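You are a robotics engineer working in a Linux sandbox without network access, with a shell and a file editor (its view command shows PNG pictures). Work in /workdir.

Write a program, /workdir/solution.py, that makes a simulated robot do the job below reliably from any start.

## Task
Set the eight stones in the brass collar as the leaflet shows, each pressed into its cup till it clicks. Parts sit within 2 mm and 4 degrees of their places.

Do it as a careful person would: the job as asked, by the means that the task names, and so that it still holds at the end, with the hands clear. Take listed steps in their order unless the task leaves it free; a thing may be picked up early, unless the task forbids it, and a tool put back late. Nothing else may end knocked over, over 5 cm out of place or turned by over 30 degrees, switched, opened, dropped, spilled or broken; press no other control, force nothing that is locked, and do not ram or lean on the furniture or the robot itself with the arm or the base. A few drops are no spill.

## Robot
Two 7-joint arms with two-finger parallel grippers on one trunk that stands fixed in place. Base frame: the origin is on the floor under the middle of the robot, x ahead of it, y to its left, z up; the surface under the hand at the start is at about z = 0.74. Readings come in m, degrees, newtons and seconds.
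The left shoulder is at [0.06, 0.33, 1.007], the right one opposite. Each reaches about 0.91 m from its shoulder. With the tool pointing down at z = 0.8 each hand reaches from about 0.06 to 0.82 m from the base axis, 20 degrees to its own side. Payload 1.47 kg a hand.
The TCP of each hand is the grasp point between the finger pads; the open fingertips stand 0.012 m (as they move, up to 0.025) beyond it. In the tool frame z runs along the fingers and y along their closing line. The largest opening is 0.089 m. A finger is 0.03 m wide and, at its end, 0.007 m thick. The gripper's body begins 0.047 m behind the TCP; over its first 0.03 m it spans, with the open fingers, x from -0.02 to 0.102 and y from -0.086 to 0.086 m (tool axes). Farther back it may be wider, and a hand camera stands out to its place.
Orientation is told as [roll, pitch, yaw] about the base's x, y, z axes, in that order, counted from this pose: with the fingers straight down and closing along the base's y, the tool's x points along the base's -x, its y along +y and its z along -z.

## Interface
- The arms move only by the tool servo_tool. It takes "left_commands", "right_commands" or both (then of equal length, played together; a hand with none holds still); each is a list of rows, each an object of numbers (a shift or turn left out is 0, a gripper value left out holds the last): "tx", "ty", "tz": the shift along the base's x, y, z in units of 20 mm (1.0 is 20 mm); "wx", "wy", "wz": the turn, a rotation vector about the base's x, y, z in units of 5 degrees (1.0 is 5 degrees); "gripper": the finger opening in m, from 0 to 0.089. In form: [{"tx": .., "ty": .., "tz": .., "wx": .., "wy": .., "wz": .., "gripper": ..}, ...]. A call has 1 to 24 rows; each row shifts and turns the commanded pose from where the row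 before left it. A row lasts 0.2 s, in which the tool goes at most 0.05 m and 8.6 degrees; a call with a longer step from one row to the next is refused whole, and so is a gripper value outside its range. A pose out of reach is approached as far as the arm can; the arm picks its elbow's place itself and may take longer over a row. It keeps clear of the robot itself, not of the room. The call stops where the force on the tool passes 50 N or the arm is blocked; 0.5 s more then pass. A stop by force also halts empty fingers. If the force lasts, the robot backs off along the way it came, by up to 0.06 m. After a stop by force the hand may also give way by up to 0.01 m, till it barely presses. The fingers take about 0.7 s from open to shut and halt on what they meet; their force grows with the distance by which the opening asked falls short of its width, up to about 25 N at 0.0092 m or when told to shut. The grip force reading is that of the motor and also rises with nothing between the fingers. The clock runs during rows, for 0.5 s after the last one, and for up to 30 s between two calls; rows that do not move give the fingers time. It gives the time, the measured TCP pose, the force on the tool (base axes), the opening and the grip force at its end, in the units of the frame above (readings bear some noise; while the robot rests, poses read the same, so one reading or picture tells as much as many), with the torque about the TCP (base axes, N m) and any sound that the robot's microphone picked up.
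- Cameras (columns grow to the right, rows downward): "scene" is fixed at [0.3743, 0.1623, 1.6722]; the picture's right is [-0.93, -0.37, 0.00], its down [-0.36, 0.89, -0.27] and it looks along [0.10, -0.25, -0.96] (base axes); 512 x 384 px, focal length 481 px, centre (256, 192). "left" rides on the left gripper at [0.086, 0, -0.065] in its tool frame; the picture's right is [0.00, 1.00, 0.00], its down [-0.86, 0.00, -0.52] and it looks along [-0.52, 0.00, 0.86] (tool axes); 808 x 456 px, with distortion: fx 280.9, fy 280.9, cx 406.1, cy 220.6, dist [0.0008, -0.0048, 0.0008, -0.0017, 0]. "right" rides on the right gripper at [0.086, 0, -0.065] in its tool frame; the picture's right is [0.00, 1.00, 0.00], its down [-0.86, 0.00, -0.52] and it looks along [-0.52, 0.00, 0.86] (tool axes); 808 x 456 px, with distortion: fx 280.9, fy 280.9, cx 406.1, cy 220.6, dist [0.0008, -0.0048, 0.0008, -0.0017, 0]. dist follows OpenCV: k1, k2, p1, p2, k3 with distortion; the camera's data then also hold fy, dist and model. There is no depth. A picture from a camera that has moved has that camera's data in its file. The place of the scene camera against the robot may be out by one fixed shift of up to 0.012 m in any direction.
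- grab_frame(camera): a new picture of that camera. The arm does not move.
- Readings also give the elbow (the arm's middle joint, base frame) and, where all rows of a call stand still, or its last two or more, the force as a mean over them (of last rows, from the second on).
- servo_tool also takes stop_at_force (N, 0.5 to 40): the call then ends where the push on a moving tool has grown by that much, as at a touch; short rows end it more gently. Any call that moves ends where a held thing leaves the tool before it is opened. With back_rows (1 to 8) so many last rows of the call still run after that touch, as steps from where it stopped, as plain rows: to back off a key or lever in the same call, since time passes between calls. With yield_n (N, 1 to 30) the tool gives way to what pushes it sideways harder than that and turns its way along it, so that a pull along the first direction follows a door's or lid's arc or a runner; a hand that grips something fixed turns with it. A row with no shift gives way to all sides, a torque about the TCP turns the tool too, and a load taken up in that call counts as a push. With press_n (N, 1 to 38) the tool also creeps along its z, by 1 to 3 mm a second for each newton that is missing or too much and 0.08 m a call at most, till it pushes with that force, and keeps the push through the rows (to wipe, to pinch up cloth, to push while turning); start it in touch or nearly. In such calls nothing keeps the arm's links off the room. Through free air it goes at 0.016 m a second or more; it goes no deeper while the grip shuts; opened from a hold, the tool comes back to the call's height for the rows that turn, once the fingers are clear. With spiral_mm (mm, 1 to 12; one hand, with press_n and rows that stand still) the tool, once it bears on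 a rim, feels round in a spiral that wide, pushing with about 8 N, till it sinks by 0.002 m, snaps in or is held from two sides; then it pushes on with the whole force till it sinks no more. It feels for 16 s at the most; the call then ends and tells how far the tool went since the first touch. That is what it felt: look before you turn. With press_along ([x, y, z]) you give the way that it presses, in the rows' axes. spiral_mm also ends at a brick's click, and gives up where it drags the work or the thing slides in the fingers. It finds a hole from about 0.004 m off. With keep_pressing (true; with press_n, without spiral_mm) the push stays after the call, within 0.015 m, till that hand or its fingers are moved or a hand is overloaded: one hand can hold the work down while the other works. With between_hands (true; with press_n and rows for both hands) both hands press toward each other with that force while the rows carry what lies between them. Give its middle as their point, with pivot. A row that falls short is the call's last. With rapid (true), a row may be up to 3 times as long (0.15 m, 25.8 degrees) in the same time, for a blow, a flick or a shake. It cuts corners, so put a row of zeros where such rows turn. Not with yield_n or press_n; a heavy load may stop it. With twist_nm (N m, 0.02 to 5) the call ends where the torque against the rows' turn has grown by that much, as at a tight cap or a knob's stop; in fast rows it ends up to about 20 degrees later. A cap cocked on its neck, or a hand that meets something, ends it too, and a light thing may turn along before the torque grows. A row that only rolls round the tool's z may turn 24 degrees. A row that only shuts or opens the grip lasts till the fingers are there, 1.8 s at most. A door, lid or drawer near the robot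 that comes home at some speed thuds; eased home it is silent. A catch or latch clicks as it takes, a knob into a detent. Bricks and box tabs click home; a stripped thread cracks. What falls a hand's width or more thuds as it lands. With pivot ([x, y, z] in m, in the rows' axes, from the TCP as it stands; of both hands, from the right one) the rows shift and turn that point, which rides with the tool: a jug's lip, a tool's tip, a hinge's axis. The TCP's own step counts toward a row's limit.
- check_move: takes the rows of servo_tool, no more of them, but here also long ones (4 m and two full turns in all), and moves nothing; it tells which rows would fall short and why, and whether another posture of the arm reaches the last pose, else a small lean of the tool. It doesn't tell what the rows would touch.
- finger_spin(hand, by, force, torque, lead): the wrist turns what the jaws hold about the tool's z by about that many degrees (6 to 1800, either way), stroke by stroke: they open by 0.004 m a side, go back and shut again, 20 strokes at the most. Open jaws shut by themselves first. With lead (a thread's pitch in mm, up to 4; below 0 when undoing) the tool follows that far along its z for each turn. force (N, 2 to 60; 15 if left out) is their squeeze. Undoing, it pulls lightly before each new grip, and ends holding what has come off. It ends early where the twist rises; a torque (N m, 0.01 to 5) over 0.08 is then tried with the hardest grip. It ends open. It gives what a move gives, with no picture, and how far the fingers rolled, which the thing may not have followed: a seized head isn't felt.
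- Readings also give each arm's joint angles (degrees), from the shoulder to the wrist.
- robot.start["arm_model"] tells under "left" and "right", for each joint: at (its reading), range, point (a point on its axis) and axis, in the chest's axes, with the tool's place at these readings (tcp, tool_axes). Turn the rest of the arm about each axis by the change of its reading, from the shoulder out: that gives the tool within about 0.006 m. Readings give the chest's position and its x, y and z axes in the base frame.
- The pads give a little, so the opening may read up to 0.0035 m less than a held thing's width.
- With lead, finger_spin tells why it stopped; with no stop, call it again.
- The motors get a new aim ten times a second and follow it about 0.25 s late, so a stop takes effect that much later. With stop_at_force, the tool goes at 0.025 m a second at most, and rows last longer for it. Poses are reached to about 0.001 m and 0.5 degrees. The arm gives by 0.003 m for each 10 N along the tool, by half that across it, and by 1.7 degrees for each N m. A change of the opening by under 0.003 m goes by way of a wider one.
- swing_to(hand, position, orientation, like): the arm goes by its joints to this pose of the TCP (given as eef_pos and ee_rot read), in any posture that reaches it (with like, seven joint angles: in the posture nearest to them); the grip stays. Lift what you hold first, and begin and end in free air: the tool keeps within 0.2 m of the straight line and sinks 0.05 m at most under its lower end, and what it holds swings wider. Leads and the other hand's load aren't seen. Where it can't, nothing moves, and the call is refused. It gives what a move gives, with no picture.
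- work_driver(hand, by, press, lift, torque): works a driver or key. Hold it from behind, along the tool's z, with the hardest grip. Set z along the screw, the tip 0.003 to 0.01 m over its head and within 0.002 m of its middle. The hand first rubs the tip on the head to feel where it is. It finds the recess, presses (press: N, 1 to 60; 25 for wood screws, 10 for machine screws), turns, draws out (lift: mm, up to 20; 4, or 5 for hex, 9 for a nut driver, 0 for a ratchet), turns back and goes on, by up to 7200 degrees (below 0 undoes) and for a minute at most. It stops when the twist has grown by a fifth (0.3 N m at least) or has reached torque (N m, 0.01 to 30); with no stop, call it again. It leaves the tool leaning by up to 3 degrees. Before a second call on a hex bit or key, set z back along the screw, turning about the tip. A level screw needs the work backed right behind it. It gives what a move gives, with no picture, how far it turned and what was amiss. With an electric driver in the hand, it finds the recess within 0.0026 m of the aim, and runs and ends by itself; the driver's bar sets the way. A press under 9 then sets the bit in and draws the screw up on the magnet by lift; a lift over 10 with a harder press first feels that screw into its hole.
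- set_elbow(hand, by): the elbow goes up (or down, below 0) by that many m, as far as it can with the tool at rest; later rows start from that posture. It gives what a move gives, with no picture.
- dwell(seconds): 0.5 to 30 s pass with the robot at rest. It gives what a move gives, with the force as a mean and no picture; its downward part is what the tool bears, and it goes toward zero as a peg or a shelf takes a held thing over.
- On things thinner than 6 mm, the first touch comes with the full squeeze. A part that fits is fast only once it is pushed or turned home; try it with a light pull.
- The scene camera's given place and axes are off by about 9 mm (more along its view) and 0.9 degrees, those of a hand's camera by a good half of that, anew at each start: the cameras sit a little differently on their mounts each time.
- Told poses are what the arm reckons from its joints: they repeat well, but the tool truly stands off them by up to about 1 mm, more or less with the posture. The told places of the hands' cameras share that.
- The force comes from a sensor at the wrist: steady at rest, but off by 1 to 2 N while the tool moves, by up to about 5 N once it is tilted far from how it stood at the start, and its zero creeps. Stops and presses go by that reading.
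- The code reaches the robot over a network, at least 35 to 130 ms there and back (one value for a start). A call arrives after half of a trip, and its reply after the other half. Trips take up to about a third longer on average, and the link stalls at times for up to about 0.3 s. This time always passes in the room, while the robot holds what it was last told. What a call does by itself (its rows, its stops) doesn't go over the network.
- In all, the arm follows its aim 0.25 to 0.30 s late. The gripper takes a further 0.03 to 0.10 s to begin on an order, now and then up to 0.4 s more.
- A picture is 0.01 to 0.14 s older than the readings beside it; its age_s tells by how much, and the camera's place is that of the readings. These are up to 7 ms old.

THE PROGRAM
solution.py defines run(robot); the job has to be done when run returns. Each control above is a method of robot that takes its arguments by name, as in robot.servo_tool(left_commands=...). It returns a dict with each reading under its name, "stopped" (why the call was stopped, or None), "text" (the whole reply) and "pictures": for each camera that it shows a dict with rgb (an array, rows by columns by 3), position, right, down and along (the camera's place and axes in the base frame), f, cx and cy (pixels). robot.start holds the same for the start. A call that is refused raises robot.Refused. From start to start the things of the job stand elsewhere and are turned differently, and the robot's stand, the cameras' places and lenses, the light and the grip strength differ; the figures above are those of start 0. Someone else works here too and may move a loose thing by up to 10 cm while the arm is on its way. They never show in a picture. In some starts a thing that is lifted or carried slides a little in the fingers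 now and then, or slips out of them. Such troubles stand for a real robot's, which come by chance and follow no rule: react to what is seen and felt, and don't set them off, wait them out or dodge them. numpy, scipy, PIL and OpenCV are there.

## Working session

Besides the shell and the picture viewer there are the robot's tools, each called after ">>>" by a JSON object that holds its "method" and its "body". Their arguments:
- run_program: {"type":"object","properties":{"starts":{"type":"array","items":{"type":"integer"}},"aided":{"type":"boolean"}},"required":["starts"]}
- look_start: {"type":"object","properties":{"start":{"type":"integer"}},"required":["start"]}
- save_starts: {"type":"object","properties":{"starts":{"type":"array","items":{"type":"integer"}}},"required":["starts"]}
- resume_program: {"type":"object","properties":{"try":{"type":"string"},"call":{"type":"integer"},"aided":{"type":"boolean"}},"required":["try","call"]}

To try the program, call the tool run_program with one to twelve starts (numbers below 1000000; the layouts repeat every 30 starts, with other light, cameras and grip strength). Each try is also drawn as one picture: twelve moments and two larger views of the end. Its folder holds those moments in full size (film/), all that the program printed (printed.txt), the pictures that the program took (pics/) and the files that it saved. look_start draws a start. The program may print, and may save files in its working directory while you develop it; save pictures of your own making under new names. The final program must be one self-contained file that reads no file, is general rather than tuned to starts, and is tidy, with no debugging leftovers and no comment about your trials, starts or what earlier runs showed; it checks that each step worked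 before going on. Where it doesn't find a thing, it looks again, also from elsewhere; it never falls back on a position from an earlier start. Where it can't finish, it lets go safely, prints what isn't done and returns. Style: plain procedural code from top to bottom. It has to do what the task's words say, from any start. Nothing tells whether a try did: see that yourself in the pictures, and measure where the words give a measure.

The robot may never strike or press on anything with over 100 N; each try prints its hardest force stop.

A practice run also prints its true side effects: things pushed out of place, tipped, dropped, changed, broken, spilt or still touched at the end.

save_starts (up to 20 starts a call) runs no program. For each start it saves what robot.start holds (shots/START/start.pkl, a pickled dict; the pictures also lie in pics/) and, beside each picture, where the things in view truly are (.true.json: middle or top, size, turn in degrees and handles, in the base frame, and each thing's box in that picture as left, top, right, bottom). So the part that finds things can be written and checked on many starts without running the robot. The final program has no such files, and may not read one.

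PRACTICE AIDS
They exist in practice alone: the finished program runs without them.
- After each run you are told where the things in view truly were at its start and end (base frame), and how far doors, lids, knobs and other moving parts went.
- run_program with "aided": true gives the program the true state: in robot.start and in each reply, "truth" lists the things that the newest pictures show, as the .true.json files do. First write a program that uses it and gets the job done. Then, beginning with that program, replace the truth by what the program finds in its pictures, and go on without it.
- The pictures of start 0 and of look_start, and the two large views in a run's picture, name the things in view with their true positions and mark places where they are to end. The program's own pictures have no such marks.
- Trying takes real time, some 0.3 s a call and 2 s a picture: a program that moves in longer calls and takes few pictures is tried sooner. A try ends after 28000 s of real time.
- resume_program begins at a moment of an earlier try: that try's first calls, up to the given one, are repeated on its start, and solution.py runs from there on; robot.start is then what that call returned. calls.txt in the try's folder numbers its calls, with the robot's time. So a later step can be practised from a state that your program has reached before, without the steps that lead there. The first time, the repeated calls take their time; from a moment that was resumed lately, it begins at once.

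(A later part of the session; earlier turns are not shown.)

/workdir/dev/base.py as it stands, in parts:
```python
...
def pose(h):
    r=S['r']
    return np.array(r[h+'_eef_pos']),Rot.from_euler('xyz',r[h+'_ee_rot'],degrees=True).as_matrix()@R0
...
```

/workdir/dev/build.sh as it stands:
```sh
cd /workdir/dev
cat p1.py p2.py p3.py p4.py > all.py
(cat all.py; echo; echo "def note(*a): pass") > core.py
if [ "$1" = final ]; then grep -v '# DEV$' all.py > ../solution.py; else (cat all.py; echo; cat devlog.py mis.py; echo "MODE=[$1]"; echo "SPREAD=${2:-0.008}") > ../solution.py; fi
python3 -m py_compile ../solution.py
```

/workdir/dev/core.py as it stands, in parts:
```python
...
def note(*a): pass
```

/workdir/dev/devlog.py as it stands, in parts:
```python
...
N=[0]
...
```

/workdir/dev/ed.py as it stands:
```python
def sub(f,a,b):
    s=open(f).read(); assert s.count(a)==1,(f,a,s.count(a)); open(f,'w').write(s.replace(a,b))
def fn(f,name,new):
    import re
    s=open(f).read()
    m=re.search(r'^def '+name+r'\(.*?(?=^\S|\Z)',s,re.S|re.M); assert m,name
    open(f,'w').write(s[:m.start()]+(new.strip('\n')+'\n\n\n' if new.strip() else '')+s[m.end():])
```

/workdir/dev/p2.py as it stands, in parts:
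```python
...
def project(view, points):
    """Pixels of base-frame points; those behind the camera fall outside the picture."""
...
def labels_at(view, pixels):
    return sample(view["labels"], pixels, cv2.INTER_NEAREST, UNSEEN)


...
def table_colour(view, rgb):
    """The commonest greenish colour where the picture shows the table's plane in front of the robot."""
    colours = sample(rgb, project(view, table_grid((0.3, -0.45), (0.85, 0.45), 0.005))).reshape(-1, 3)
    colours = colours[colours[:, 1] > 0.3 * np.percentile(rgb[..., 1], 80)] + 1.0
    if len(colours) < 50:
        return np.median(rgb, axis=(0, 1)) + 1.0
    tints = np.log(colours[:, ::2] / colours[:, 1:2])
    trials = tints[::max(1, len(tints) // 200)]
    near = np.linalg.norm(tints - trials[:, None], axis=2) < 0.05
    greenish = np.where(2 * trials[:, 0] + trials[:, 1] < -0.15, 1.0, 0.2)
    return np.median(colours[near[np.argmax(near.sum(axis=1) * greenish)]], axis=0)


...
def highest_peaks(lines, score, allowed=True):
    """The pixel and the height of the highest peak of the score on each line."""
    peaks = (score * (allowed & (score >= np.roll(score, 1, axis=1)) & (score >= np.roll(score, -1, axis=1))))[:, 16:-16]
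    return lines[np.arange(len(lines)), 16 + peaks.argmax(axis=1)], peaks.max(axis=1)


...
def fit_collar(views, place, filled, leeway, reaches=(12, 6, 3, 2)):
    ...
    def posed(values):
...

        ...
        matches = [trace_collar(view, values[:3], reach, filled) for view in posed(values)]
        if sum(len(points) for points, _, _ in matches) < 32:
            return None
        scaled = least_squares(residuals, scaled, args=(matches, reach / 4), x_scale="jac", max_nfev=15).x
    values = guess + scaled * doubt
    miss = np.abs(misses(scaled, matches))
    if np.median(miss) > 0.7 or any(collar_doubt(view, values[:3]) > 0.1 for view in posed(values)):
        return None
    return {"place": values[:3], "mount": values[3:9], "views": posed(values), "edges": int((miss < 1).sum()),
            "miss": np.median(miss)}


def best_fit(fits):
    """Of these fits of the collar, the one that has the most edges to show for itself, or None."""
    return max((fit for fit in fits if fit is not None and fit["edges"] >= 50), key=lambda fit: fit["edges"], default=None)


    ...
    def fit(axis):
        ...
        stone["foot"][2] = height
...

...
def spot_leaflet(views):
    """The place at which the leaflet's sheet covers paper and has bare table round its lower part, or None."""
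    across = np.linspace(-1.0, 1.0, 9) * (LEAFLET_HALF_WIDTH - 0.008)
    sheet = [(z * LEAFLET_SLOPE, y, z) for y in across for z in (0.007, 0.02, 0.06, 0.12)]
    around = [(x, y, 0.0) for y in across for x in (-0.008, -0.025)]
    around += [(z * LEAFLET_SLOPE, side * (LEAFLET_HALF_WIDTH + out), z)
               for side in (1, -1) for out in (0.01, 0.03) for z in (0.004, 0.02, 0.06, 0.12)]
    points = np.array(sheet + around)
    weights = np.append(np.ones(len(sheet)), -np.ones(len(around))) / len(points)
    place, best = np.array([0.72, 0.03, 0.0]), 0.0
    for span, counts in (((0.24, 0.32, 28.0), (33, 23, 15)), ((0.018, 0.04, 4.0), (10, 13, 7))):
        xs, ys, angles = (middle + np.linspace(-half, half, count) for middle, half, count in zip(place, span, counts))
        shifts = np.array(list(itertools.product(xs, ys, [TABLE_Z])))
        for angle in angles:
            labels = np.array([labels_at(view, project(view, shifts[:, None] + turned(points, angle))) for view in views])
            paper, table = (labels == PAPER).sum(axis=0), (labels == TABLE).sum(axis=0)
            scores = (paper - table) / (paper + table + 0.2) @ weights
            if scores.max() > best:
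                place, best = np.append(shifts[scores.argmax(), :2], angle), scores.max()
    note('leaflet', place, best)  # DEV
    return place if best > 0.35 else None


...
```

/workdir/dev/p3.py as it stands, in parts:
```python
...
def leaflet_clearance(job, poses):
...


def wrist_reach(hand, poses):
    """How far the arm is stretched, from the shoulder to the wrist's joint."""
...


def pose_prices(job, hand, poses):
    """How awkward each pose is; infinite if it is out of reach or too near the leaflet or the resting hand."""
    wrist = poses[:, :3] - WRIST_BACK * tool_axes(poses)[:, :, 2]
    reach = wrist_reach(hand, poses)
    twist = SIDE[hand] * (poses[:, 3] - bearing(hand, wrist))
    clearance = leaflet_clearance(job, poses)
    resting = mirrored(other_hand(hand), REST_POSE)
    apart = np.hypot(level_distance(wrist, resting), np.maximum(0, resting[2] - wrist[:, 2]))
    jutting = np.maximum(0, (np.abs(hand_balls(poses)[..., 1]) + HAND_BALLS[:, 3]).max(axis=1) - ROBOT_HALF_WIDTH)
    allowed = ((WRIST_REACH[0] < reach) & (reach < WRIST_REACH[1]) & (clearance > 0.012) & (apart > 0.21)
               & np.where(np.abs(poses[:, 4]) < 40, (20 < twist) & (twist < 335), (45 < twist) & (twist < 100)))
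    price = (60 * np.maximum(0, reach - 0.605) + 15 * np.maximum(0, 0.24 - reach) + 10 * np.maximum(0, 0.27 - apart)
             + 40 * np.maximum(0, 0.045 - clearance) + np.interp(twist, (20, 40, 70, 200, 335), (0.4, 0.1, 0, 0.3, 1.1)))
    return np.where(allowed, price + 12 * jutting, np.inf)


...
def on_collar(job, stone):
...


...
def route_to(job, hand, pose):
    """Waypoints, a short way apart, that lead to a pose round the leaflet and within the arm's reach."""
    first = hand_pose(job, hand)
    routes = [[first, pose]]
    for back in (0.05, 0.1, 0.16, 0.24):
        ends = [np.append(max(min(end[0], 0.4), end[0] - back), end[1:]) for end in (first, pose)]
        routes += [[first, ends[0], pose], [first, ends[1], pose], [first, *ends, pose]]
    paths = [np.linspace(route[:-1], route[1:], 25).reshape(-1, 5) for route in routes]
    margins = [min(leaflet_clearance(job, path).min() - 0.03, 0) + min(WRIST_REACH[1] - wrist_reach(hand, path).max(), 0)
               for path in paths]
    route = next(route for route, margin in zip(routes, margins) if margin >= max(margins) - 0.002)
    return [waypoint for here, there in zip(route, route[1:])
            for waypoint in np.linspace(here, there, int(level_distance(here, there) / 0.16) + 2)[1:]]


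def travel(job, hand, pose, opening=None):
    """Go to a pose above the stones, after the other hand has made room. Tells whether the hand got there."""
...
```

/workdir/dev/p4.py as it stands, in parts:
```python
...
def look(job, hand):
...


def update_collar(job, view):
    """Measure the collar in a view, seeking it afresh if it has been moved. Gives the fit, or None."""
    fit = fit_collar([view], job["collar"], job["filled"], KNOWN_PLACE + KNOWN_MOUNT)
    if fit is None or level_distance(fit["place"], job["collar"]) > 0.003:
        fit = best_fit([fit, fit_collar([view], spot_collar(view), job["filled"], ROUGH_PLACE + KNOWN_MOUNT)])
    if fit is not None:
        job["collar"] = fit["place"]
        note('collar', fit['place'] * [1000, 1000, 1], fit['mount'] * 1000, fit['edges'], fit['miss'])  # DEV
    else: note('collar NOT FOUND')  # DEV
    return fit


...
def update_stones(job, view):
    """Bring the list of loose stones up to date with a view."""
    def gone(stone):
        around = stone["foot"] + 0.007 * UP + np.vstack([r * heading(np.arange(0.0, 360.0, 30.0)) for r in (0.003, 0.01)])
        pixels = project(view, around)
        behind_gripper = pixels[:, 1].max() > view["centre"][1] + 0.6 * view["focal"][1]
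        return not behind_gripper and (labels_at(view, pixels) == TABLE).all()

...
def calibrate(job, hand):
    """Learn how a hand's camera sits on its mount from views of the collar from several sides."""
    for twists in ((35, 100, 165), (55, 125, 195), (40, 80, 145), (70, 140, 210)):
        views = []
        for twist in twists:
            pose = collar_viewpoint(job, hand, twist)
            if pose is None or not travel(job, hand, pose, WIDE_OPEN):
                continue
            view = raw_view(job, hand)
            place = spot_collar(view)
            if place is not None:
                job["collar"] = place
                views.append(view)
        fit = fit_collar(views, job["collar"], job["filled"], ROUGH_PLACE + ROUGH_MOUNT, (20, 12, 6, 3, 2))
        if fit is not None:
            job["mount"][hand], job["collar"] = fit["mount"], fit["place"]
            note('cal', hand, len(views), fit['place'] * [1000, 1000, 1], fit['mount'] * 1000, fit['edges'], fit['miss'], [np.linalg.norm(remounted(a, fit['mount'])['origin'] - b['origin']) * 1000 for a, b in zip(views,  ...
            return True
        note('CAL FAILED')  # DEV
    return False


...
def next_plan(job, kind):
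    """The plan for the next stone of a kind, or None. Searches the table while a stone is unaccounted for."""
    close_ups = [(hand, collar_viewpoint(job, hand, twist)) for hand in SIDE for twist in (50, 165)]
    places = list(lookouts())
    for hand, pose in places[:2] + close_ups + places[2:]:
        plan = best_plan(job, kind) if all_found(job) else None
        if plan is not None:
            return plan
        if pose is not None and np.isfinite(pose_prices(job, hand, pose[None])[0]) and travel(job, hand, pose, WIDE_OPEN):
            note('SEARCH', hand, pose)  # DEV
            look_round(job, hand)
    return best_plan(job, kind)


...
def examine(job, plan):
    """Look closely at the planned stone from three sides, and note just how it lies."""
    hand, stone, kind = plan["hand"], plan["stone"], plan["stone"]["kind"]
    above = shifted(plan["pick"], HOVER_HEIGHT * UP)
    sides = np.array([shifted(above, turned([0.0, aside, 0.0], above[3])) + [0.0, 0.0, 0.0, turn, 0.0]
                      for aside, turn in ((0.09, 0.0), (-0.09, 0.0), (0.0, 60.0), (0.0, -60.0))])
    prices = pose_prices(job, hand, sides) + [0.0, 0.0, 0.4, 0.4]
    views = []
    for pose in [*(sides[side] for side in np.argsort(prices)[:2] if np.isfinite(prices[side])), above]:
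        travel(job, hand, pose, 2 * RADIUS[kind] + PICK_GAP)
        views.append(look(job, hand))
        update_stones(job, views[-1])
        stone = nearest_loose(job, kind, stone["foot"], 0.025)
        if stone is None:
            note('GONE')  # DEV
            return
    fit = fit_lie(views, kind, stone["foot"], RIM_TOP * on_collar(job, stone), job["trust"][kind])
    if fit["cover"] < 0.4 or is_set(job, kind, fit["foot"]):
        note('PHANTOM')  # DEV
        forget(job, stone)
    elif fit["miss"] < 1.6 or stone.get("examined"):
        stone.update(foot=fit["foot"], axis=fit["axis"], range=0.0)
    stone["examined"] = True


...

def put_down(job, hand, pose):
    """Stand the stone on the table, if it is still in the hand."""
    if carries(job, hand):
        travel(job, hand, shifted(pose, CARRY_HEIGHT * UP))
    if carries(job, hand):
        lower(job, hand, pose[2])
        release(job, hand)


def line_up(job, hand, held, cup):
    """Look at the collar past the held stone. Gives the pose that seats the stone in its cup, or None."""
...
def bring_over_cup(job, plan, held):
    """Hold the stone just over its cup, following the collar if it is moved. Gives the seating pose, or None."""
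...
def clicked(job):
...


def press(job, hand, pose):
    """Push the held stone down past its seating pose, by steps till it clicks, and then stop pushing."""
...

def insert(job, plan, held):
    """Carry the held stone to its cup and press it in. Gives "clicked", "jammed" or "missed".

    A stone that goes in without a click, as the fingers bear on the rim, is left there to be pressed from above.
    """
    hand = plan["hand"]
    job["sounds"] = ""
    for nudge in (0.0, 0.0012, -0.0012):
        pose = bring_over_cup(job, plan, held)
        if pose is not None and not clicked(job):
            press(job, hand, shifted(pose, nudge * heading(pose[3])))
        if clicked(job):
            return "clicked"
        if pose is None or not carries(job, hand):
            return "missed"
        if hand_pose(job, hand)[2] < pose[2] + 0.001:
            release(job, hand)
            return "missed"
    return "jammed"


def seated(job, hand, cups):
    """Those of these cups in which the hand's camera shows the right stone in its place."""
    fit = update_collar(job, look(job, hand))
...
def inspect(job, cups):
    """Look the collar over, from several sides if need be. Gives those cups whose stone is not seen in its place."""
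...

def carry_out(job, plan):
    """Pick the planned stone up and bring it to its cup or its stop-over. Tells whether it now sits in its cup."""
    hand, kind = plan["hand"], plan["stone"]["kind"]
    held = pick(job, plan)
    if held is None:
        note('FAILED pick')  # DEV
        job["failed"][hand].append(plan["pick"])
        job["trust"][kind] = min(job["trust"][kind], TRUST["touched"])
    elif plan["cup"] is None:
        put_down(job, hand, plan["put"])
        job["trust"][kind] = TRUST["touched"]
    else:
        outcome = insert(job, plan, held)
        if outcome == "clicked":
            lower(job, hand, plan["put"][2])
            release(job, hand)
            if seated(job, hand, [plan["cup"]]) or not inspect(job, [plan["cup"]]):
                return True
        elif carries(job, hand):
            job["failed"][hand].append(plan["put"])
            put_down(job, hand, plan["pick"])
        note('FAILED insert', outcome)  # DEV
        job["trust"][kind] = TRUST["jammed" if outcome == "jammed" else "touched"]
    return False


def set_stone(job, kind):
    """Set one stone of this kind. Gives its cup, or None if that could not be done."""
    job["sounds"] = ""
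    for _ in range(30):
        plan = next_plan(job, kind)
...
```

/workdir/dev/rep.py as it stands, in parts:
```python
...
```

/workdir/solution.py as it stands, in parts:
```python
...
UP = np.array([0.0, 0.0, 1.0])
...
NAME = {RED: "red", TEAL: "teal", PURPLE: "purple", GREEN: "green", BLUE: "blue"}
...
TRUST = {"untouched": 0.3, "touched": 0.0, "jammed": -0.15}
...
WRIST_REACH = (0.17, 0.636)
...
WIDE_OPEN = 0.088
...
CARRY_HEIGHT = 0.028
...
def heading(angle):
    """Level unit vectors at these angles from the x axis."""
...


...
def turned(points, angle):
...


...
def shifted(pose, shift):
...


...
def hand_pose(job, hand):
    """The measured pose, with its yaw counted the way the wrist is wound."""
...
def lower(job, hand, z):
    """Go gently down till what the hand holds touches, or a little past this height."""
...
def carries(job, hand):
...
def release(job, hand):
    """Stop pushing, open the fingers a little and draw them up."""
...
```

```bash
cd /workdir/dev; rm -rf bak25; mkdir bak25; cp p?.py bak25/; cat > e4.py <<'EOF'
from ed import *
sub('p2.py','''    trials = tints[::max(1, len(tints) // 200)]
    near = np.linalg.norm(tints - trials[:, None], axis=2) < 0.05
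    greenish = np.where(2 * trials[:, 0] + trials[:, 1] < -0.15, 1.0, 0.2)
''','''    candidates = tints[::max(1, len(tints) // 200)]
    near = np.linalg.norm(tints - candidates[:, None], axis=2) < 0.05
    greenish = np.where(2 * candidates[:, 0] + candidates[:, 1] < -0.15, 1.0, 0.2)
''')
sub('p2.py','''    peaks = (score * (allowed & (score >= np.roll(score, 1, axis=1)) & (score >= np.roll(score, -1, axis=1))))[:, 16:-16]
''','''    is_peak = (score >= np.roll(score, 1, axis=1)) & (score >= np.roll(score, -1, axis=1))
    peaks = (score * (allowed & is_peak))[:, 16:-16]
''')
sub('p2.py','''    return max((fit for fit in fits if fit is not None and fit["edges"] >= 50), key=lambda fit: fit["edges"], default=None)
''','''    sound = [fit for fit in fits if fit is not None and fit["edges"] >= 50]
    return max(sound, key=lambda fit: fit["edges"], default=None)
'''.replace('sound','usable'))
sub('p2.py','''            labels = np.array([labels_at(view, project(view, shifts[:, None] + turned(points, angle))) for view in views])
''','''            placed = shifts[:, None] + turned(points, angle)
            labels = np.array([labels_at(view, project(view, placed)) for view in views])
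''')
sub('p2.py','''    return {"place": values[:3], "mount": values[3:9], "views": posed(values), "edges": int((miss < 1).sum()),
            "miss": np.median(miss)}
''','''    return {"place": values[:3], "mount": values[3:9], "views": posed(values), "edges": int((miss < 1).sum())}
''')
sub('p4.py',"fit['edges'], fit['miss'])  # DEV","fit['edges'])  # DEV")
sub('p4.py',"fit['edges'], fit['miss'], [np","fit['edges'], [np")
sub('p3.py','''             + 40 * np.maximum(0, 0.045 - clearance) + np.interp(twist, (20, 40, 70, 200, 335), (0.4, 0.1, 0, 0.3, 1.1)))
    return np.where(allowed, price + 12 * jutting, np.inf)
''','''             + 40 * np.maximum(0, 0.045 - clearance) + 12 * jutting
             + np.interp(twist, (20, 40, 70, 200, 335), (0.4, 0.1, 0, 0.3, 1.1)))
    return np.where(allowed, price, np.inf)
''')
sub('p3.py','''    margins = [min(leaflet_clearance(job, path).min() - 0.03, 0) + min(WRIST_REACH[1] - wrist_reach(hand, path).max(), 0)
               for path in paths]
''','''    margins = [min(leaflet_clearance(job, path).min() - 0.03, 0)
               + min(WRIST_REACH[1] - wrist_reach(hand, path).max(), 0) for path in paths]
''')
sub('p4.py','''        around = stone["foot"] + 0.007 * UP + np.vstack([r * heading(np.arange(0.0, 360.0, 30.0)) for r in (0.003, 0.01)])
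        pixels = project(view, around)
''','''        rings = np.vstack([radius * heading(np.arange(0.0, 360.0, 30.0)) for radius in (0.003, 0.01)])
        pixels = project(view, stone["foot"] + 0.007 * UP + rings)
''')
sub('p4.py','''        if pose is not None and np.isfinite(pose_prices(job, hand, pose[None])[0]) and travel(job, hand, pose, WIDE_OPEN):
''','''        reachable = pose is not None and np.isfinite(pose_prices(job, hand, pose[None])[0])
        if reachable and travel(job, hand, pose, WIDE_OPEN):
''')
sub('p4.py','''        views.append(look(job, hand))
        update_stones(job, views[-1])
''','''        views.append(look(job, hand))
        if on_collar(job, stone):
            update_collar(job, views[-1])
        update_stones(job, views[-1])
''')
EOF
python3 e4.py; cat > shift.py <<'EOF'

_pick=pick
def pick(job,plan):
    r=_pick(job,plan)
    if len(job['filled']) in (0,2,5) and r is not None and len(job['filled']) not in job.setdefault('shifted',[]):
        job['shifted'].append(len(job['filled']))
        g=np.random.default_rng(N[0]);a=g.uniform(0,360)
        d=np.append(g.uniform(.02,.1)*heading(a)[:2],g.uniform(-25,25));job['collar']=job['collar']+d;note('MISCHIEF shift',d)
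    return r
EOF
sh build.sh; cat shift.py >> ../solution.py
```

```text
(no output)
```

>>> {"method": "run_program", "body": {"starts": [95,96,97,98]}}

```text
start 95: the program ran to its end; ended at 479 s after 391 calls; force stops 0; side effects: none; picture: runs/026_start95/film.png
truly, at the start (base frame, m): brass collar middle [0.498, -0.06, 0.743], turned -91.0 degrees; red carnelian stone middle [0.519, -0.21, 0.748], turned 80.0 degrees; teal turquoise stone middle [0.496, 0.059, 0.747], turned -155.0 degrees; teal turquoise stone middle [0.679, -0.158, 0.747], turned -99.0 degrees; purple amethyst stone middle [0.601, -0.209, 0.747], turned 59.0 degrees; purple amethyst stone middle [0.371, 0.248, 0.747], turned 41.0 degrees; green malachite stone middle [0.33, -0.051, 0.746], turned -110.0 degrees; green malachite stone middle [0.717, -0.246, 0.746], turned -42.0 degrees; blue lapis stone middle [0.464, 0.126, 0.747], turned -163.0 degrees; leaflet middle [0.773, 0.145, 0.873], turned -75.0 degrees; chipped bead middle [0.5, -0.52, 0.758], turned -90.0 degrees; ring mandrel middle [0.9, -0.35, 0.826], turned -90.0 degrees; bead board middle [0.5, -0.57, 0.75], turned -90.0 degrees
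truly, at the end (base frame, m): brass collar middle [0.498, -0.059, 0.743], turned -91.0 degrees; red carnelian stone middle [0.446, -0.058, 0.75], turned 100.0 degrees; teal turquoise stone middle [0.452, -0.027, 0.749], turned 138.0 degrees; teal turquoise stone middle [0.451, -0.09, 0.749], turned -74.0 degrees; purple amethyst stone middle [0.466, -0.114, 0.749], turned 59.0 degrees; purple amethyst stone middle [0.468, -0.003, 0.749], turned 41.0 degrees; green malachite stone middle [0.486, 0.013, 0.749], turned -93.0 degrees; green malachite stone middle [0.483, -0.13, 0.749], turned -27.0 degrees; blue lapis stone middle [0.414, -0.058, 0.749], turned 161.0 degrees; leaflet middle [0.773, 0.145, 0.873], turned -75.0 degrees
All eight stones have clicked into their cups.

start 96: the program ran to its end; ended at 532 s after 409 calls; force stops 0; side effects: none; picture: runs/026_start96/film.png
truly, at the start (base frame, m): brass collar middle [0.614, 0.147, 0.743], turned -10.0 degrees; red carnelian stone middle [0.513, -0.147, 0.748], turned -8.0 degrees; teal turquoise stone middle [0.592, 0.336, 0.747], turned 74.0 degrees; teal turquoise stone middle [0.674, -0.078, 0.747], turned 32.0 degrees; purple amethyst stone middle [0.627, -0.105, 0.747], turned -33.0 degrees; purple amethyst stone middle [0.649, 0.389, 0.747], turned 168.0 degrees; green malachite stone middle [0.65, 0.01, 0.746], turned -65.0 degrees; green malachite stone middle [0.577, -0.204, 0.746], turned -16.0 degrees; blue lapis stone middle [0.481, 0.258, 0.747], turned -133.0 degrees; chipped bead middle [0.6, -0.42, 0.758], turned -90.0 degrees
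truly, at the end (base frame, m): brass collar middle [0.616, 0.149, 0.743], turned -10.0 degrees; red carnelian stone middle [0.607, 0.098, 0.75], turned 5.0 degrees; teal turquoise stone middle [0.639, 0.098, 0.749], turned 175.0 degrees; teal turquoise stone middle [0.577, 0.109, 0.749], turned 50.0 degrees; purple amethyst stone middle [0.556, 0.128, 0.749], turned -27.0 degrees; purple amethyst stone middle [0.666, 0.108, 0.749], turned 115.0 degrees; green malachite stone middle [0.685, 0.123, 0.749], turned -75.0 degrees; green malachite stone middle [0.543, 0.148, 0.749], turned -16.0 degrees; blue lapis stone middle [0.602, 0.066, 0.749], turned -123.0 degrees; chipped bead middle [0.6, -0.42, 0.758], turned -90.0 degrees
All eight stones have clicked into their cups.

start 97: the program ran to its end; ended at 557 s after 446 calls; force stops 0; side effects: none; picture: runs/026_start97/film.png
truly, at the start (base frame, m): brass collar middle [0.612, -0.065, 0.743], turned 178.0 degrees; red carnelian stone middle [0.72, -0.329, 0.748], turned 132.0 degrees; teal turquoise stone middle [0.414, 0.058, 0.747], turned -133.0 degrees; teal turquoise stone middle [0.433, -0.166, 0.747], turned -131.0 degrees; purple amethyst stone middle [0.52, -0.315, 0.747], turned 149.0 degrees; purple amethyst stone middle [0.404, 0.112, 0.747], turned 10.0 degrees; green malachite stone middle [0.65, 0.093, 0.746], turned 147.0 degrees; green malachite stone middle [0.487, -0.157, 0.746], turned 155.0 degrees; blue lapis stone middle [0.477, 0.053, 0.747], turned -140.0 degrees; leaflet middle [0.878, 0.003, 0.873], turned -82.0 degrees
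truly, at the end (base frame, m): brass collar middle [0.615, -0.065, 0.743], turned 178.0 degrees; red carnelian stone middle [0.617, -0.013, 0.75], turned 178.0 degrees; teal turquoise stone middle [0.648, -0.02, 0.749], turned -132.0 degrees; teal turquoise stone middle [0.585, -0.018, 0.749], turned 116.0 degrees; purple amethyst stone middle [0.672, -0.036, 0.749], turned -178.0 degrees; purple amethyst stone middle [0.56, -0.032, 0.749], turned 3.0 degrees; green malachite stone middle [0.544, -0.05, 0.749], turned 151.0 degrees; green malachite stone middle [0.687, -0.054, 0.749], turned 130.0 degrees; blue lapis stone middle [0.618, 0.019, 0.749], turned -97.0 degrees
All eight stones have clicked into their cups.

start 98: the program ran to its end; ended at 421 s after 361 calls; force stops 0; side effects: none; picture: runs/026_start98/film.png
truly, at the start (base frame, m): brass collar middle [0.496, -0.038, 0.743], turned 88.0 degrees; red carnelian stone middle [0.518, -0.296, 0.748], turned 113.0 degrees; teal turquoise stone middle [0.664, 0.202, 0.747], turned 22.0 degrees; teal turquoise stone middle [0.475, -0.197, 0.747], turned -33.0 degrees; purple amethyst stone middle [0.566, -0.173, 0.747], turned -7.0 degrees; purple amethyst stone middle [0.565, 0.11, 0.747], turned 0.0 degrees; green malachite stone middle [0.536, 0.176, 0.746], turned 150.0 degrees; green malachite stone middle [0.686, -0.107, 0.746], turned 93.0 degrees; blue lapis stone middle [0.447, 0.148, 0.747], turned -166.0 degrees; leaflet middle [0.835, -0.064, 0.873], turned -90.0 degrees
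truly, at the end (base frame, m): brass collar middle [0.495, -0.038, 0.743], turned 88.0 degrees; red carnelian stone middle [0.547, -0.04, 0.75], turned 138.0 degrees; teal turquoise stone middle [0.54, -0.072, 0.749], turned 60.0 degrees; teal turquoise stone middle [0.542, -0.009, 0.749], turned -50.0 degrees; purple amethyst stone middle [0.524, -0.095, 0.749], turned -75.0 degrees; purple amethyst stone middle [0.529, 0.016, 0.749], turned 71.0 degrees; green malachite stone middle [0.506, -0.11, 0.749], turned 123.0 degrees; green malachite stone middle [0.512, 0.033, 0.749], turned 74.0 degrees; blue lapis stone middle [0.579, -0.042, 0.749], turned 157.0 degrees
All eight stones have clicked into their cups.
```

```bash
cd /workdir/dev; python3 rep.py 26 26 | cut -c1-300; sh build.sh final; cd ..; wc -l solution.py; grep -n -i -E "DEV|note\(|start [0-9]|trial|earlier run|open\(|pickle|truth|mischief|wrap\(" solution.py; awk 'length>120{print FNR": "length}' solution.py; grep -n "print(" solution.py; grep -n -E "#" solution.py | grep -v -- "-----" | cut -c1-170; tail -c 300 solution.py; md5sum solution.py
```

```text
026_start95 391 elbow (0.4651, 10) {'snap': 8} | 41:SEARCH; 46:SEARCH; 53:SEARCH; 56:SEARCH; 83:MISCHIEF; 162:MISCHIEF; 284:MISCHIEF
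026_start96 409 elbow (0.3808, 8) {'snap': 8} | 55:MISCHIEF; 141:MISCHIEF; 266:MISCHIEF; 271:NOT FOUND; 277:FAILED insert
026_start97 446 elbow (0.3258, 446) {'snap': 8} | 58:MISCHIEF; 64:FAILED insert; 154:FAILED pick; 179:MISCHIEF; 302:MISCHIEF; 308:FAILED insert; 312:NOT FOUND
026_start98 361 elbow (0.423, 1) {'snap': 8} | 56:MISCHIEF; 135:MISCHIEF; 253:MISCHIEF
1294 solution.py
1260:        print("The collar or the leaflet was not found.")
1268:        print(f"A {NAME[CUPS[cup][0]]} stone clicked, but was not seen in its cup at the end.")
1292:            print("The robot refused a move:", refusal)
1294:    print("Stones not set: " + ", ".join(missing) if missing else "All eight stones have clicked into their cups.")
16:# Pixel classes and their hues. A tint is (log red/green, log blue/green), counted from the table's.
21:# The kit. The collar's frame lies in the middle of its neck ring, with x toward the pendant.
35:# How far a guess may be off: of the collar's place (x, y, angle), and of a camera's mount (shift, turn in radians).
38:# The trust that a stone stands on its foot, by what last happened to one of its kind (see fit_lie).
41:# The leaflet on its stand. Its frame lies in the middle of its lower edge, with x to its back.
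46:# The robot. A hand's pose is (x, y, z, yaw, tilt): the tool is tilted about its closing line, then turned.
58:# Balls (x, y, z, radius in the tool's frame) that cover the fingers, knuckles, camera and wrist.
63:# Grips: the tool's tilt, the stone's place across the fingers, the fingers' height over its foot, a price.
75:# A fallen stone is taken with a corner of the fingers and put down with the tool tilted far over.
76:# That turns it from its dome on to its side, and from its side on to its foot.
78:ON_SIDE_GRIP = (0.0, -0.01, -0.0045, 0.0)  # its height counts from the stone's axis
783:        swung_up = 2.5 * (job["reading"][hand + "_width"] - 0.019) ** 2  # the fingers open along an arc
1080:    # The fingers hide much of the stone, so the earlier looks count too for its place across them.
xcept robot.Refused as refusal:
            print("The robot refused a move:", refusal)
    missing = [NAME[kind] for cup, (kind, _, _) in enumerate(CUPS) if cup not in job["filled"]]
    print("Stones not set: " + ", ".join(missing) if missing else "All eight stones have clicked into their cups.")
0fa22aa80e19eea831ef420197b48323  solution.py
```

```bash
cd /workdir/dev; cat > e5.py <<'EOF'
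from ed import *
fn('p4.py','insert','''
def insert(job, plan, held):
    """Carry the held stone to its cup and press it in. Tells what the stone did.

    One that goes in without a click is left there, to be pressed from above.
    """
    hand = plan["hand"]
    job["sounds"] = ""
    for nudge in (0.0, 0.0012, -0.0012):
        pose = bring_over_cup(job, plan, held)
        if pose is not None and not clicked(job):
            press(job, hand, shifted(pose, nudge * heading(pose[3])))
        if clicked(job):
            return "clicked"
        if not carries(job, hand):
            return "slipped out of the fingers"
        if pose is None:
            return "could not be brought over its cup"
        if hand_pose(job, hand)[2] < pose[2] + 0.001:
            release(job, hand)
            return "went in without a click"
    return "jammed"
''')
fn('p4.py','carry_out','''
def carry_out(job, plan):
    """Pick the planned stone up and bring it to its cup or its stop-over. Tells whether it now sits in its cup."""
    hand, kind = plan["hand"], plan["stone"]["kind"]
    held = pick(job, plan)
    if held is None:
        note('FAILED pick')  # DEV
        print(f"A {NAME[kind]} stone was not picked up; looking again.")
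        job["failed"][hand].append(plan["pick"])
        job["trust"][kind] = min(job["trust"][kind], TRUST["touched"])
    elif plan["cup"] is None:
        if not put_down(job, hand, plan["put"]):
            print(f"A {NAME[kind]} stone slipped out of the fingers; looking again.")
        job["trust"][kind] = TRUST["touched"]
    else:
        outcome = insert(job, plan, held)
        if outcome == "clicked":
            lower(job, hand, plan["put"][2])
            release(job, hand)
            if seated(job, hand, [plan["cup"]]) or not inspect(job, [plan["cup"]]):
                return True
            outcome = "clicked, but is not seen in its cup"
        elif carries(job, hand):
            job["failed"][hand].append(plan["put"])
            put_down(job, hand, plan["pick"])
        note('FAILED insert', outcome)  # DEV
        print(f"A {NAME[kind]} stone {outcome}; looking again.")
        job["trust"][kind] = TRUST["jammed" if outcome == "jammed" else "touched"]
    return False
''')
fn('p4.py','put_down','''
def put_down(job, hand, pose):
    """Stand the held stone on the table. Tells whether it stayed in the hand on the way there."""
    travel(job, hand, shifted(pose, CARRY_HEIGHT * UP))
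    if not carries(job, hand):
        return False
    lower(job, hand, pose[2])
    release(job, hand)
    return True
''')
EOF
python3 e5.py; grep -n "put_down" p4.py; sh build.sh final; cd ..; wc -l solution.py; grep -c -E "DEV|note\(" solution.py; awk 'length>120{print FNR": "length}' solution.py; md5sum solution.py
```

```text
246:def put_down(job, hand, pose):
371:        if not put_down(job, hand, plan["put"]):
384:            put_down(job, hand, plan["pick"])
453:        put_down(job, hand, pose)
1301 solution.py
0
8f3607a74530ff96a430db0f1379052a  solution.py
```

>>> {"method": "run_program", "body": {"starts": [100,101,102,103,104,105,106,107,108,109,110,113]}}

```text
start 100: the program ran to its end; ended at 492 s after 380 calls; force stops 0; side effects: none; picture: runs/027_start100/film.png
truly, at the start (base frame, m): brass collar middle [0.58, 0.001, 0.743], turned -7.0 degrees; red carnelian stone middle [0.691, -0.268, 0.748], turned -22.0 degrees; teal turquoise stone middle [0.705, 0.152, 0.747], turned 113.0 degrees; teal turquoise stone middle [0.556, -0.162, 0.747], turned -68.0 degrees; purple amethyst stone middle [0.437, 0.056, 0.747], turned 8.0 degrees; purple amethyst stone middle [0.492, 0.216, 0.747], turned 99.0 degrees; green malachite stone middle [0.696, 0.309, 0.746], turned -56.0 degrees; green malachite stone middle [0.765, -0.179, 0.746], turned -178.0 degrees; blue lapis stone middle [0.518, 0.276, 0.747], turned -27.0 degrees
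truly, at the end (base frame, m): brass collar middle [0.58, 0.002, 0.743], turned -6.0 degrees; red carnelian stone middle [0.575, -0.05, 0.75], turned -1.0 degrees; teal turquoise stone middle [0.607, -0.047, 0.749], turned 103.0 degrees; teal turquoise stone middle [0.544, -0.04, 0.749], turned -44.0 degrees; purple amethyst stone middle [0.632, -0.035, 0.749], turned 0.0 degrees; purple amethyst stone middle [0.521, -0.023, 0.749], turned -175.0 degrees; green malachite stone middle [0.508, -0.004, 0.749], turned -148.0 degrees; green malachite stone middle [0.65, -0.019, 0.749], turned -127.0 degrees; blue lapis stone middle [0.571, -0.082, 0.749], turned -17.0 degrees
All eight stones have clicked into their cups.

start 101: the program ran to its end; ended at 580 s after 462 calls; force stops 0; side effects: none; picture: runs/027_start101/film.png
truly, at the start (base frame, m): brass collar middle [0.57, -0.013, 0.743], turned 0.0 degrees; red carnelian stone middle [0.643, -0.211, 0.748], turned -127.0 degrees; teal turquoise stone middle [0.632, 0.146, 0.747], turned 82.0 degrees; teal turquoise stone middle [0.352, -0.365, 0.747], turned 123.0 degrees; purple amethyst stone middle [0.512, -0.199, 0.747], turned 179.0 degrees; purple amethyst stone middle [0.511, 0.244, 0.747], turned -130.0 degrees; green malachite stone middle [0.479, 0.2, 0.746], turned 75.0 degrees; green malachite stone middle [0.398, -0.251, 0.746], turned -127.0 degrees; blue lapis stone middle [0.587, 0.128, 0.747], turned -118.0 degrees; leaflet middle [0.83, -0.107, 0.873], turned -85.0 degrees
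truly, at the end (base frame, m): brass collar middle [0.57, -0.014, 0.743], turned 0.0 degrees; red carnelian stone middle [0.57, -0.066, 0.75], turned -114.0 degrees; teal turquoise stone middle [0.601, -0.06, 0.749], turned 49.0 degrees; teal turquoise stone middle [0.538, -0.06, 0.749], turned -180.0 degrees; purple amethyst stone middle [0.514, -0.045, 0.749], turned -159.0 degrees; purple amethyst stone middle [0.626, -0.045, 0.749], turned -156.0 degrees; green malachite stone middle [0.498, -0.027, 0.749], turned -100.0 degrees; green malachite stone middle [0.641, -0.027, 0.749], turned 166.0 degrees; blue lapis stone middle [0.57, -0.098, 0.749], turned -87.0 degrees
A green stone slipped out of the fingers; looking again.
All eight stones have clicked into their cups.

start 102: the program ran to its end; ended at 460 s after 370 calls; force stops 0; side effects: none; picture: runs/027_start102/film.png
truly, at the start (base frame, m): brass collar middle [0.599, 0.015, 0.743], turned -124.0 degrees; red carnelian stone middle [0.437, -0.05, 0.748], turned 155.0 degrees; teal turquoise stone middle [0.543, 0.336, 0.747], turned 176.0 degrees; teal turquoise stone middle [0.423, -0.154, 0.747], turned 30.0 degrees; purple amethyst stone middle [0.41, -0.299, 0.747], turned -22.0 degrees; purple amethyst stone middle [0.626, 0.194, 0.747], turned -113.0 degrees; green malachite stone middle [0.48, 0.221, 0.746], turned -117.0 degrees; green malachite stone middle [0.588, -0.162, 0.746], turned -49.0 degrees; blue lapis stone middle [0.518, 0.195, 0.747], turned 136.0 degrees
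truly, at the end (base frame, m): brass collar middle [0.6, 0.015, 0.743], turned -124.0 degrees; red carnelian stone middle [0.558, 0.044, 0.75], turned 156.0 degrees; teal turquoise stone middle [0.58, 0.067, 0.749], turned 152.0 degrees; teal turquoise stone middle [0.545, 0.015, 0.749], turned -29.0 degrees; purple amethyst stone middle [0.543, -0.014, 0.749], turned -48.0 degrees; purple amethyst stone middle [0.606, 0.079, 0.749], turned -142.0 degrees; green malachite stone middle [0.63, 0.082, 0.749], turned -144.0 degrees; green malachite stone middle [0.549, -0.037, 0.749], turned -48.0 degrees; blue lapis stone middle [0.531, 0.062, 0.749], turned -141.0 degrees
A purple stone went in without a click; looking again.
All eight stones have clicked into their cups.

start 103: the program ran to its end; ended at 439 s after 351 calls; force stops 0; side effects: none; picture: runs/027_start103/film.png
truly, at the start (base frame, m): brass collar middle [0.486, 0.017, 0.743], turned 0.0 degrees; red carnelian stone middle [0.49, -0.263, 0.748], turned 94.0 degrees; teal turquoise stone middle [0.7, 0.314, 0.747], turned 163.0 degrees; teal turquoise stone middle [0.571, -0.334, 0.747], turned -90.0 degrees; purple amethyst stone middle [0.657, -0.22, 0.747], turned 1.0 degrees; purple amethyst stone middle [0.337, 0.103, 0.747], turned 75.0 degrees; green malachite stone middle [0.619, 0.061, 0.746], turned -20.0 degrees; green malachite stone middle [0.484, -0.205, 0.746], turned -58.0 degrees; blue lapis stone middle [0.48, 0.22, 0.747], turned -83.0 degrees; leaflet middle [0.779, 0.036, 0.873], turned -87.0 degrees
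truly, at the end (base frame, m): brass collar middle [0.485, 0.018, 0.743], turned 0.0 degrees; red carnelian stone middle [0.485, -0.034, 0.75], turned 117.0 degrees; teal turquoise stone middle [0.517, -0.028, 0.749], turned 123.0 degrees; teal turquoise stone middle [0.454, -0.028, 0.749], turned -40.0 degrees; purple amethyst stone middle [0.429, -0.013, 0.749], turned -2.0 degrees; purple amethyst stone middle [0.541, -0.014, 0.749], turned 75.0 degrees; green malachite stone middle [0.414, 0.005, 0.749], turned -23.0 degrees; green malachite stone middle [0.557, 0.004, 0.749], turned -112.0 degrees; blue lapis stone middle [0.485, -0.066, 0.749], turned -57.0 degrees
All eight stones have clicked into their cups.

start 104: the program ran to its end; ended at 442 s after 365 calls; force stops 0; side effects: none; picture: runs/027_start104/film.png
truly, at the start (base frame, m): brass collar middle [0.58, 0.048, 0.743], turned 81.0 degrees; red carnelian stone middle [0.667, -0.092, 0.748], turned 64.0 degrees; teal turquoise stone middle [0.696, 0.23, 0.747], turned -130.0 degrees; teal turquoise stone middle [0.627, -0.296, 0.747], turned 42.0 degrees; purple amethyst stone middle [0.677, -0.246, 0.747], turned 49.0 degrees; purple amethyst stone middle [0.596, 0.361, 0.747], turned -37.0 degrees; green malachite stone middle [0.711, 0.281, 0.746], turned 118.0 degrees; green malachite stone middle [0.44, -0.035, 0.746], turned -41.0 degrees; blue lapis stone middle [0.622, 0.217, 0.747], turned -115.0 degrees
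truly, at the end (base frame, m): brass collar middle [0.583, 0.046, 0.743], turned 80.0 degrees; red carnelian stone middle [0.634, 0.037, 0.75], turned 72.0 degrees; teal turquoise stone middle [0.633, 0.07, 0.749], turned -77.0 degrees; teal turquoise stone middle [0.623, 0.007, 0.749], turned 9.0 degrees; purple amethyst stone middle [0.623, 0.096, 0.749], turned 13.0 degrees; purple amethyst stone middle [0.604, -0.014, 0.749], turned -61.0 degrees; green malachite stone middle [0.608, 0.115, 0.749], turned -168.0 degrees; green malachite stone middle [0.584, -0.027, 0.749], turned -31.0 degrees; blue lapis stone middle [0.666, 0.032, 0.749], turned -174.0 degrees; chipped bead middle [0.6, -0.47, 0.758], turned -90.0 degrees
All eight stones have clicked into their cups.

start 105: the program ran to its end; ended at 527 s after 415 calls; force stops 0; side effects: none; picture: runs/027_start105/film.png
truly, at the start (base frame, m): brass collar middle [0.506, 0.115, 0.743], turned -167.0 degrees; red carnelian stone middle [0.554, -0.088, 0.748], turned 68.0 degrees; teal turquoise stone middle [0.64, 0.225, 0.747], turned 171.0 degrees; teal turquoise stone middle [0.689, -0.012, 0.747], turned -42.0 degrees; purple amethyst stone middle [0.459, -0.158, 0.747], turned 66.0 degrees; purple amethyst stone middle [0.55, 0.308, 0.747], turned 18.0 degrees; green malachite stone middle [0.678, 0.048, 0.746], turned 26.0 degrees; green malachite stone middle [0.721, -0.145, 0.746], turned -83.0 degrees; blue lapis stone middle [0.681, 0.283, 0.747], turned 15.0 degrees; chipped bead middle [0.55, -0.42, 0.758], turned -90.0 degrees; bead board middle [0.55, -0.47, 0.75], turned -90.0 degrees
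truly, at the end (base frame, m): brass collar middle [0.506, 0.115, 0.743], turned -167.0 degrees; red carnelian stone middle [0.495, 0.165, 0.75], turned 84.0 degrees; teal turquoise stone middle [0.465, 0.152, 0.749], turned 145.0 degrees; teal turquoise stone middle [0.527, 0.167, 0.749], turned -15.0 degrees; purple amethyst stone middle [0.554, 0.158, 0.749], turned -159.0 degrees; purple amethyst stone middle [0.445, 0.133, 0.749], turned -4.0 degrees; green malachite stone middle [0.433, 0.112, 0.749], turned 26.0 degrees; green malachite stone middle [0.573, 0.144, 0.749], turned 59.0 degrees; blue lapis stone middle [0.487, 0.197, 0.749], turned 77.0 degrees; chipped bead middle [0.55, -0.42, 0.758], turned -90.0 degrees; bead board middle [0.55, -0.47, 0.75], turned -90.0 degrees
All eight stones have clicked into their cups.

start 106: the program ran to its end; ended at 420 s after 367 calls; force stops 0; side effects: none; picture: runs/027_start106/film.png
truly, at the start (base frame, m): brass collar middle [0.514, -0.007, 0.743], turned -74.0 degrees; red carnelian stone middle [0.576, -0.221, 0.748], turned -59.0 degrees; teal turquoise stone middle [0.544, 0.318, 0.747], turned -124.0 degrees; teal turquoise stone middle [0.423, -0.267, 0.747], turned -25.0 degrees; purple amethyst stone middle [0.617, -0.327, 0.747], turned -15.0 degrees; purple amethyst stone middle [0.525, 0.201, 0.747], turned -11.0 degrees; green malachite stone middle [0.359, 0.015, 0.746], turned -27.0 degrees; green malachite stone middle [0.434, -0.143, 0.746], turned -38.0 degrees; blue lapis stone middle [0.333, 0.1, 0.747], turned 82.0 degrees; leaflet middle [0.754, -0.047, 0.873], turned -91.0 degrees
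truly, at the end (base frame, m): brass collar middle [0.514, -0.007, 0.743], turned -73.0 degrees; red carnelian stone middle [0.464, -0.022, 0.75], turned -49.0 degrees; teal turquoise stone middle [0.461, 0.01, 0.749], turned -107.0 degrees; teal turquoise stone middle [0.479, -0.05, 0.749], turned -25.0 degrees; purple amethyst stone middle [0.5, -0.07, 0.749], turned 21.0 degrees; purple amethyst stone middle [0.468, 0.038, 0.749], turned 8.0 degrees; green malachite stone middle [0.481, 0.058, 0.749], turned -14.0 degrees; green malachite stone middle [0.522, -0.08, 0.749], turned -36.0 degrees; blue lapis stone middle [0.434, -0.031, 0.749], turned 78.0 degrees
All eight stones have clicked into their cups.

start 107: the program ran to its end; ended at 502 s after 393 calls; force stops 0; side effects: none; picture: runs/027_start107/film.png
truly, at the start (base frame, m): brass collar middle [0.651, -0.003, 0.743], turned 77.0 degrees; red carnelian stone middle [0.612, -0.205, 0.748], turned -47.0 degrees; teal turquoise stone middle [0.572, -0.139, 0.747], turned 136.0 degrees; teal turquoise stone middle [0.696, -0.28, 0.747], turned 121.0 degrees; purple amethyst stone middle [0.545, -0.26, 0.747], turned -5.0 degrees; purple amethyst stone middle [0.592, 0.147, 0.747], turned -60.0 degrees; green malachite stone middle [0.689, 0.127, 0.746], turned -148.0 degrees; green malachite stone middle [0.811, 0.064, 0.746], turned -37.0 degrees; blue lapis stone middle [0.602, 0.225, 0.747], turned 5.0 degrees
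truly, at the end (base frame, m): brass collar middle [0.652, -0.001, 0.743], turned 76.0 degrees; red carnelian stone middle [0.702, -0.013, 0.75], turned -133.0 degrees; teal turquoise stone middle [0.704, 0.019, 0.749], turned 62.0 degrees; teal turquoise stone middle [0.689, -0.043, 0.749], turned 84.0 degrees; purple amethyst stone middle [0.669, -0.063, 0.749], turned -76.0 degrees; purple amethyst stone middle [0.695, 0.046, 0.749], turned -1.0 degrees; green malachite stone middle [0.682, 0.065, 0.749], turned -103.0 degrees; green malachite stone middle [0.648, -0.074, 0.749], turned -91.0 degrees; blue lapis stone middle [0.733, -0.021, 0.749], turned 87.0 degrees
All eight stones have clicked into their cups.

start 108: the program ran to its end; ended at 505 s after 408 calls; force stops 0; side effects: none; picture: runs/027_start108/film.png
truly, at the start (base frame, m): brass collar middle [0.456, 0.173, 0.743], turned -150.0 degrees; red carnelian stone middle [0.489, -0.191, 0.748], turned -179.0 degrees; teal turquoise stone middle [0.464, -0.055, 0.747], turned -17.0 degrees; teal turquoise stone middle [0.694, -0.291, 0.747], turned 129.0 degrees; purple amethyst stone middle [0.429, -0.095, 0.747], turned -6.0 degrees; purple amethyst stone middle [0.668, 0.174, 0.747], turned 117.0 degrees; green malachite stone middle [0.663, 0.105, 0.746], turned -75.0 degrees; green malachite stone middle [0.591, -0.137, 0.746], turned -126.0 degrees; blue lapis stone middle [0.672, 0.058, 0.747], turned 169.0 degrees
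truly, at the end (base frame, m): brass collar middle [0.457, 0.173, 0.743], turned -150.0 degrees; red carnelian stone middle [0.432, 0.218, 0.75], turned -156.0 degrees; teal turquoise stone middle [0.407, 0.197, 0.749], turned -4.0 degrees; teal turquoise stone middle [0.462, 0.229, 0.749], turned 126.0 degrees; purple amethyst stone middle [0.49, 0.228, 0.749], turned 150.0 degrees; purple amethyst stone middle [0.393, 0.172, 0.749], turned 127.0 degrees; green malachite stone middle [0.389, 0.149, 0.749], turned -71.0 degrees; green malachite stone middle [0.513, 0.22, 0.749], turned -104.0 degrees; blue lapis stone middle [0.416, 0.246, 0.749], turned -127.0 degrees
All eight stones have clicked into their cups.

start 109: the program ran to its end; ended at 493 s after 398 calls; force stops 0; side effects: none; picture: runs/027_start109/film.png
truly, at the start (base frame, m): brass collar middle [0.346, -0.081, 0.743], turned -20.0 degrees; red carnelian stone middle [0.406, -0.242, 0.748], turned -27.0 degrees; teal turquoise stone middle [0.59, 0.115, 0.747], turned 117.0 degrees; teal turquoise stone middle [0.403, -0.307, 0.747], turned 125.0 degrees; purple amethyst stone middle [0.474, -0.245, 0.747], turned -53.0 degrees; purple amethyst stone middle [0.544, 0.279, 0.747], turned 94.0 degrees; green malachite stone middle [0.435, 0.243, 0.746], turned 172.0 degrees; green malachite stone middle [0.313, -0.242, 0.746], turned 95.0 degrees; blue lapis stone middle [0.37, 0.077, 0.747], turned -170.0 degrees; leaflet middle [0.755, 0.079, 0.873], turned -91.0 degrees
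truly, at the end (base frame, m): brass collar middle [0.346, -0.081, 0.743], turned -19.0 degrees; red carnelian stone middle [0.329, -0.13, 0.75], turned -7.0 degrees; teal turquoise stone middle [0.361, -0.134, 0.749], turned 70.0 degrees; teal turquoise stone middle [0.302, -0.114, 0.749], turned 160.0 degrees; purple amethyst stone middle [0.389, -0.129, 0.749], turned -159.0 degrees; purple amethyst stone middle [0.283, -0.092, 0.749], turned 158.0 degrees; green malachite stone middle [0.274, -0.07, 0.749], turned -158.0 degrees; green malachite stone middle [0.41, -0.117, 0.749], turned 109.0 degrees; blue lapis stone middle [0.319, -0.16, 0.749], turned -139.0 degrees
All eight stones have clicked into their cups.

start 110: the program ran to its end; ended at 434 s after 351 calls; force stops 0; side effects: none; picture: runs/027_start110/film.png
truly, at the start (base frame, m): brass collar middle [0.5, 0.089, 0.743], turned -110.0 degrees; red carnelian stone middle [0.6, -0.273, 0.748], turned -171.0 degrees; teal turquoise stone middle [0.638, 0.307, 0.747], turned 164.0 degrees; teal turquoise stone middle [0.659, -0.008, 0.747], turned 39.0 degrees; purple amethyst stone middle [0.504, -0.19, 0.747], turned -148.0 degrees; purple amethyst stone middle [0.583, -0.063, 0.747], turned -118.0 degrees; green malachite stone middle [0.437, 0.287, 0.746], turned 42.0 degrees; green malachite stone middle [0.552, -0.148, 0.746], turned 146.0 degrees; blue lapis stone middle [0.525, 0.325, 0.747], turned 175.0 degrees; leaflet middle [0.855, -0.038, 0.873], turned -92.0 degrees
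truly, at the end (base frame, m): brass collar middle [0.502, 0.089, 0.743], turned -110.0 degrees; red carnelian stone middle [0.453, 0.107, 0.75], turned -132.0 degrees; teal turquoise stone middle [0.47, 0.134, 0.749], turned 156.0 degrees; teal turquoise stone middle [0.448, 0.075, 0.749], turned 68.0 degrees; purple amethyst stone middle [0.453, 0.047, 0.749], turned -173.0 degrees; purple amethyst stone middle [0.492, 0.152, 0.749], turned -116.0 degrees; green malachite stone middle [0.514, 0.161, 0.749], turned 22.0 degrees; green malachite stone middle [0.465, 0.026, 0.749], turned 152.0 degrees; blue lapis stone middle [0.423, 0.118, 0.749], turned -104.0 degrees; chipped bead middle [0.55, -0.47, 0.758], turned -90.0 degrees
All eight stones have clicked into their cups.

start 113: the program ran to its end; ended at 708 s after 540 calls; force stops 0; side effects: none; picture: runs/027_start113/film.png
truly, at the start (base frame, m): brass collar middle [0.662, 0.092, 0.743], turned 180.0 degrees; red carnelian stone middle [0.562, -0.157, 0.748], turned 154.0 degrees; teal turquoise stone middle [0.614, -0.147, 0.747], turned 43.0 degrees; teal turquoise stone middle [0.765, -0.331, 0.747], turned 102.0 degrees; purple amethyst stone middle [0.676, -0.163, 0.747], turned -32.0 degrees; purple amethyst stone middle [0.814, 0.168, 0.747], turned 178.0 degrees; green malachite stone middle [0.479, 0.047, 0.746], turned -101.0 degrees; green malachite stone middle [0.68, -0.334, 0.746], turned 32.0 degrees; blue lapis stone middle [0.566, 0.232, 0.747], turned -136.0 degrees
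truly, at the end (base frame, m): brass collar middle [0.665, 0.091, 0.743], turned 179.0 degrees; red carnelian stone middle [0.666, 0.143, 0.75], turned 124.0 degrees; teal turquoise stone middle [0.634, 0.137, 0.749], turned 37.0 degrees; teal turquoise stone middle [0.697, 0.136, 0.749], turned -133.0 degrees; purple amethyst stone middle [0.61, 0.123, 0.749], turned -25.0 degrees; purple amethyst stone middle [0.721, 0.121, 0.749], turned -53.0 degrees; green malachite stone middle [0.594, 0.105, 0.749], turned -90.0 degrees; green malachite stone middle [0.737, 0.103, 0.749], turned 173.0 degrees; blue lapis stone middle [0.666, 0.175, 0.749], turned -116.0 degrees
A purple stone was not picked up; looking again.
All eight stones have clicked into their cups.
```

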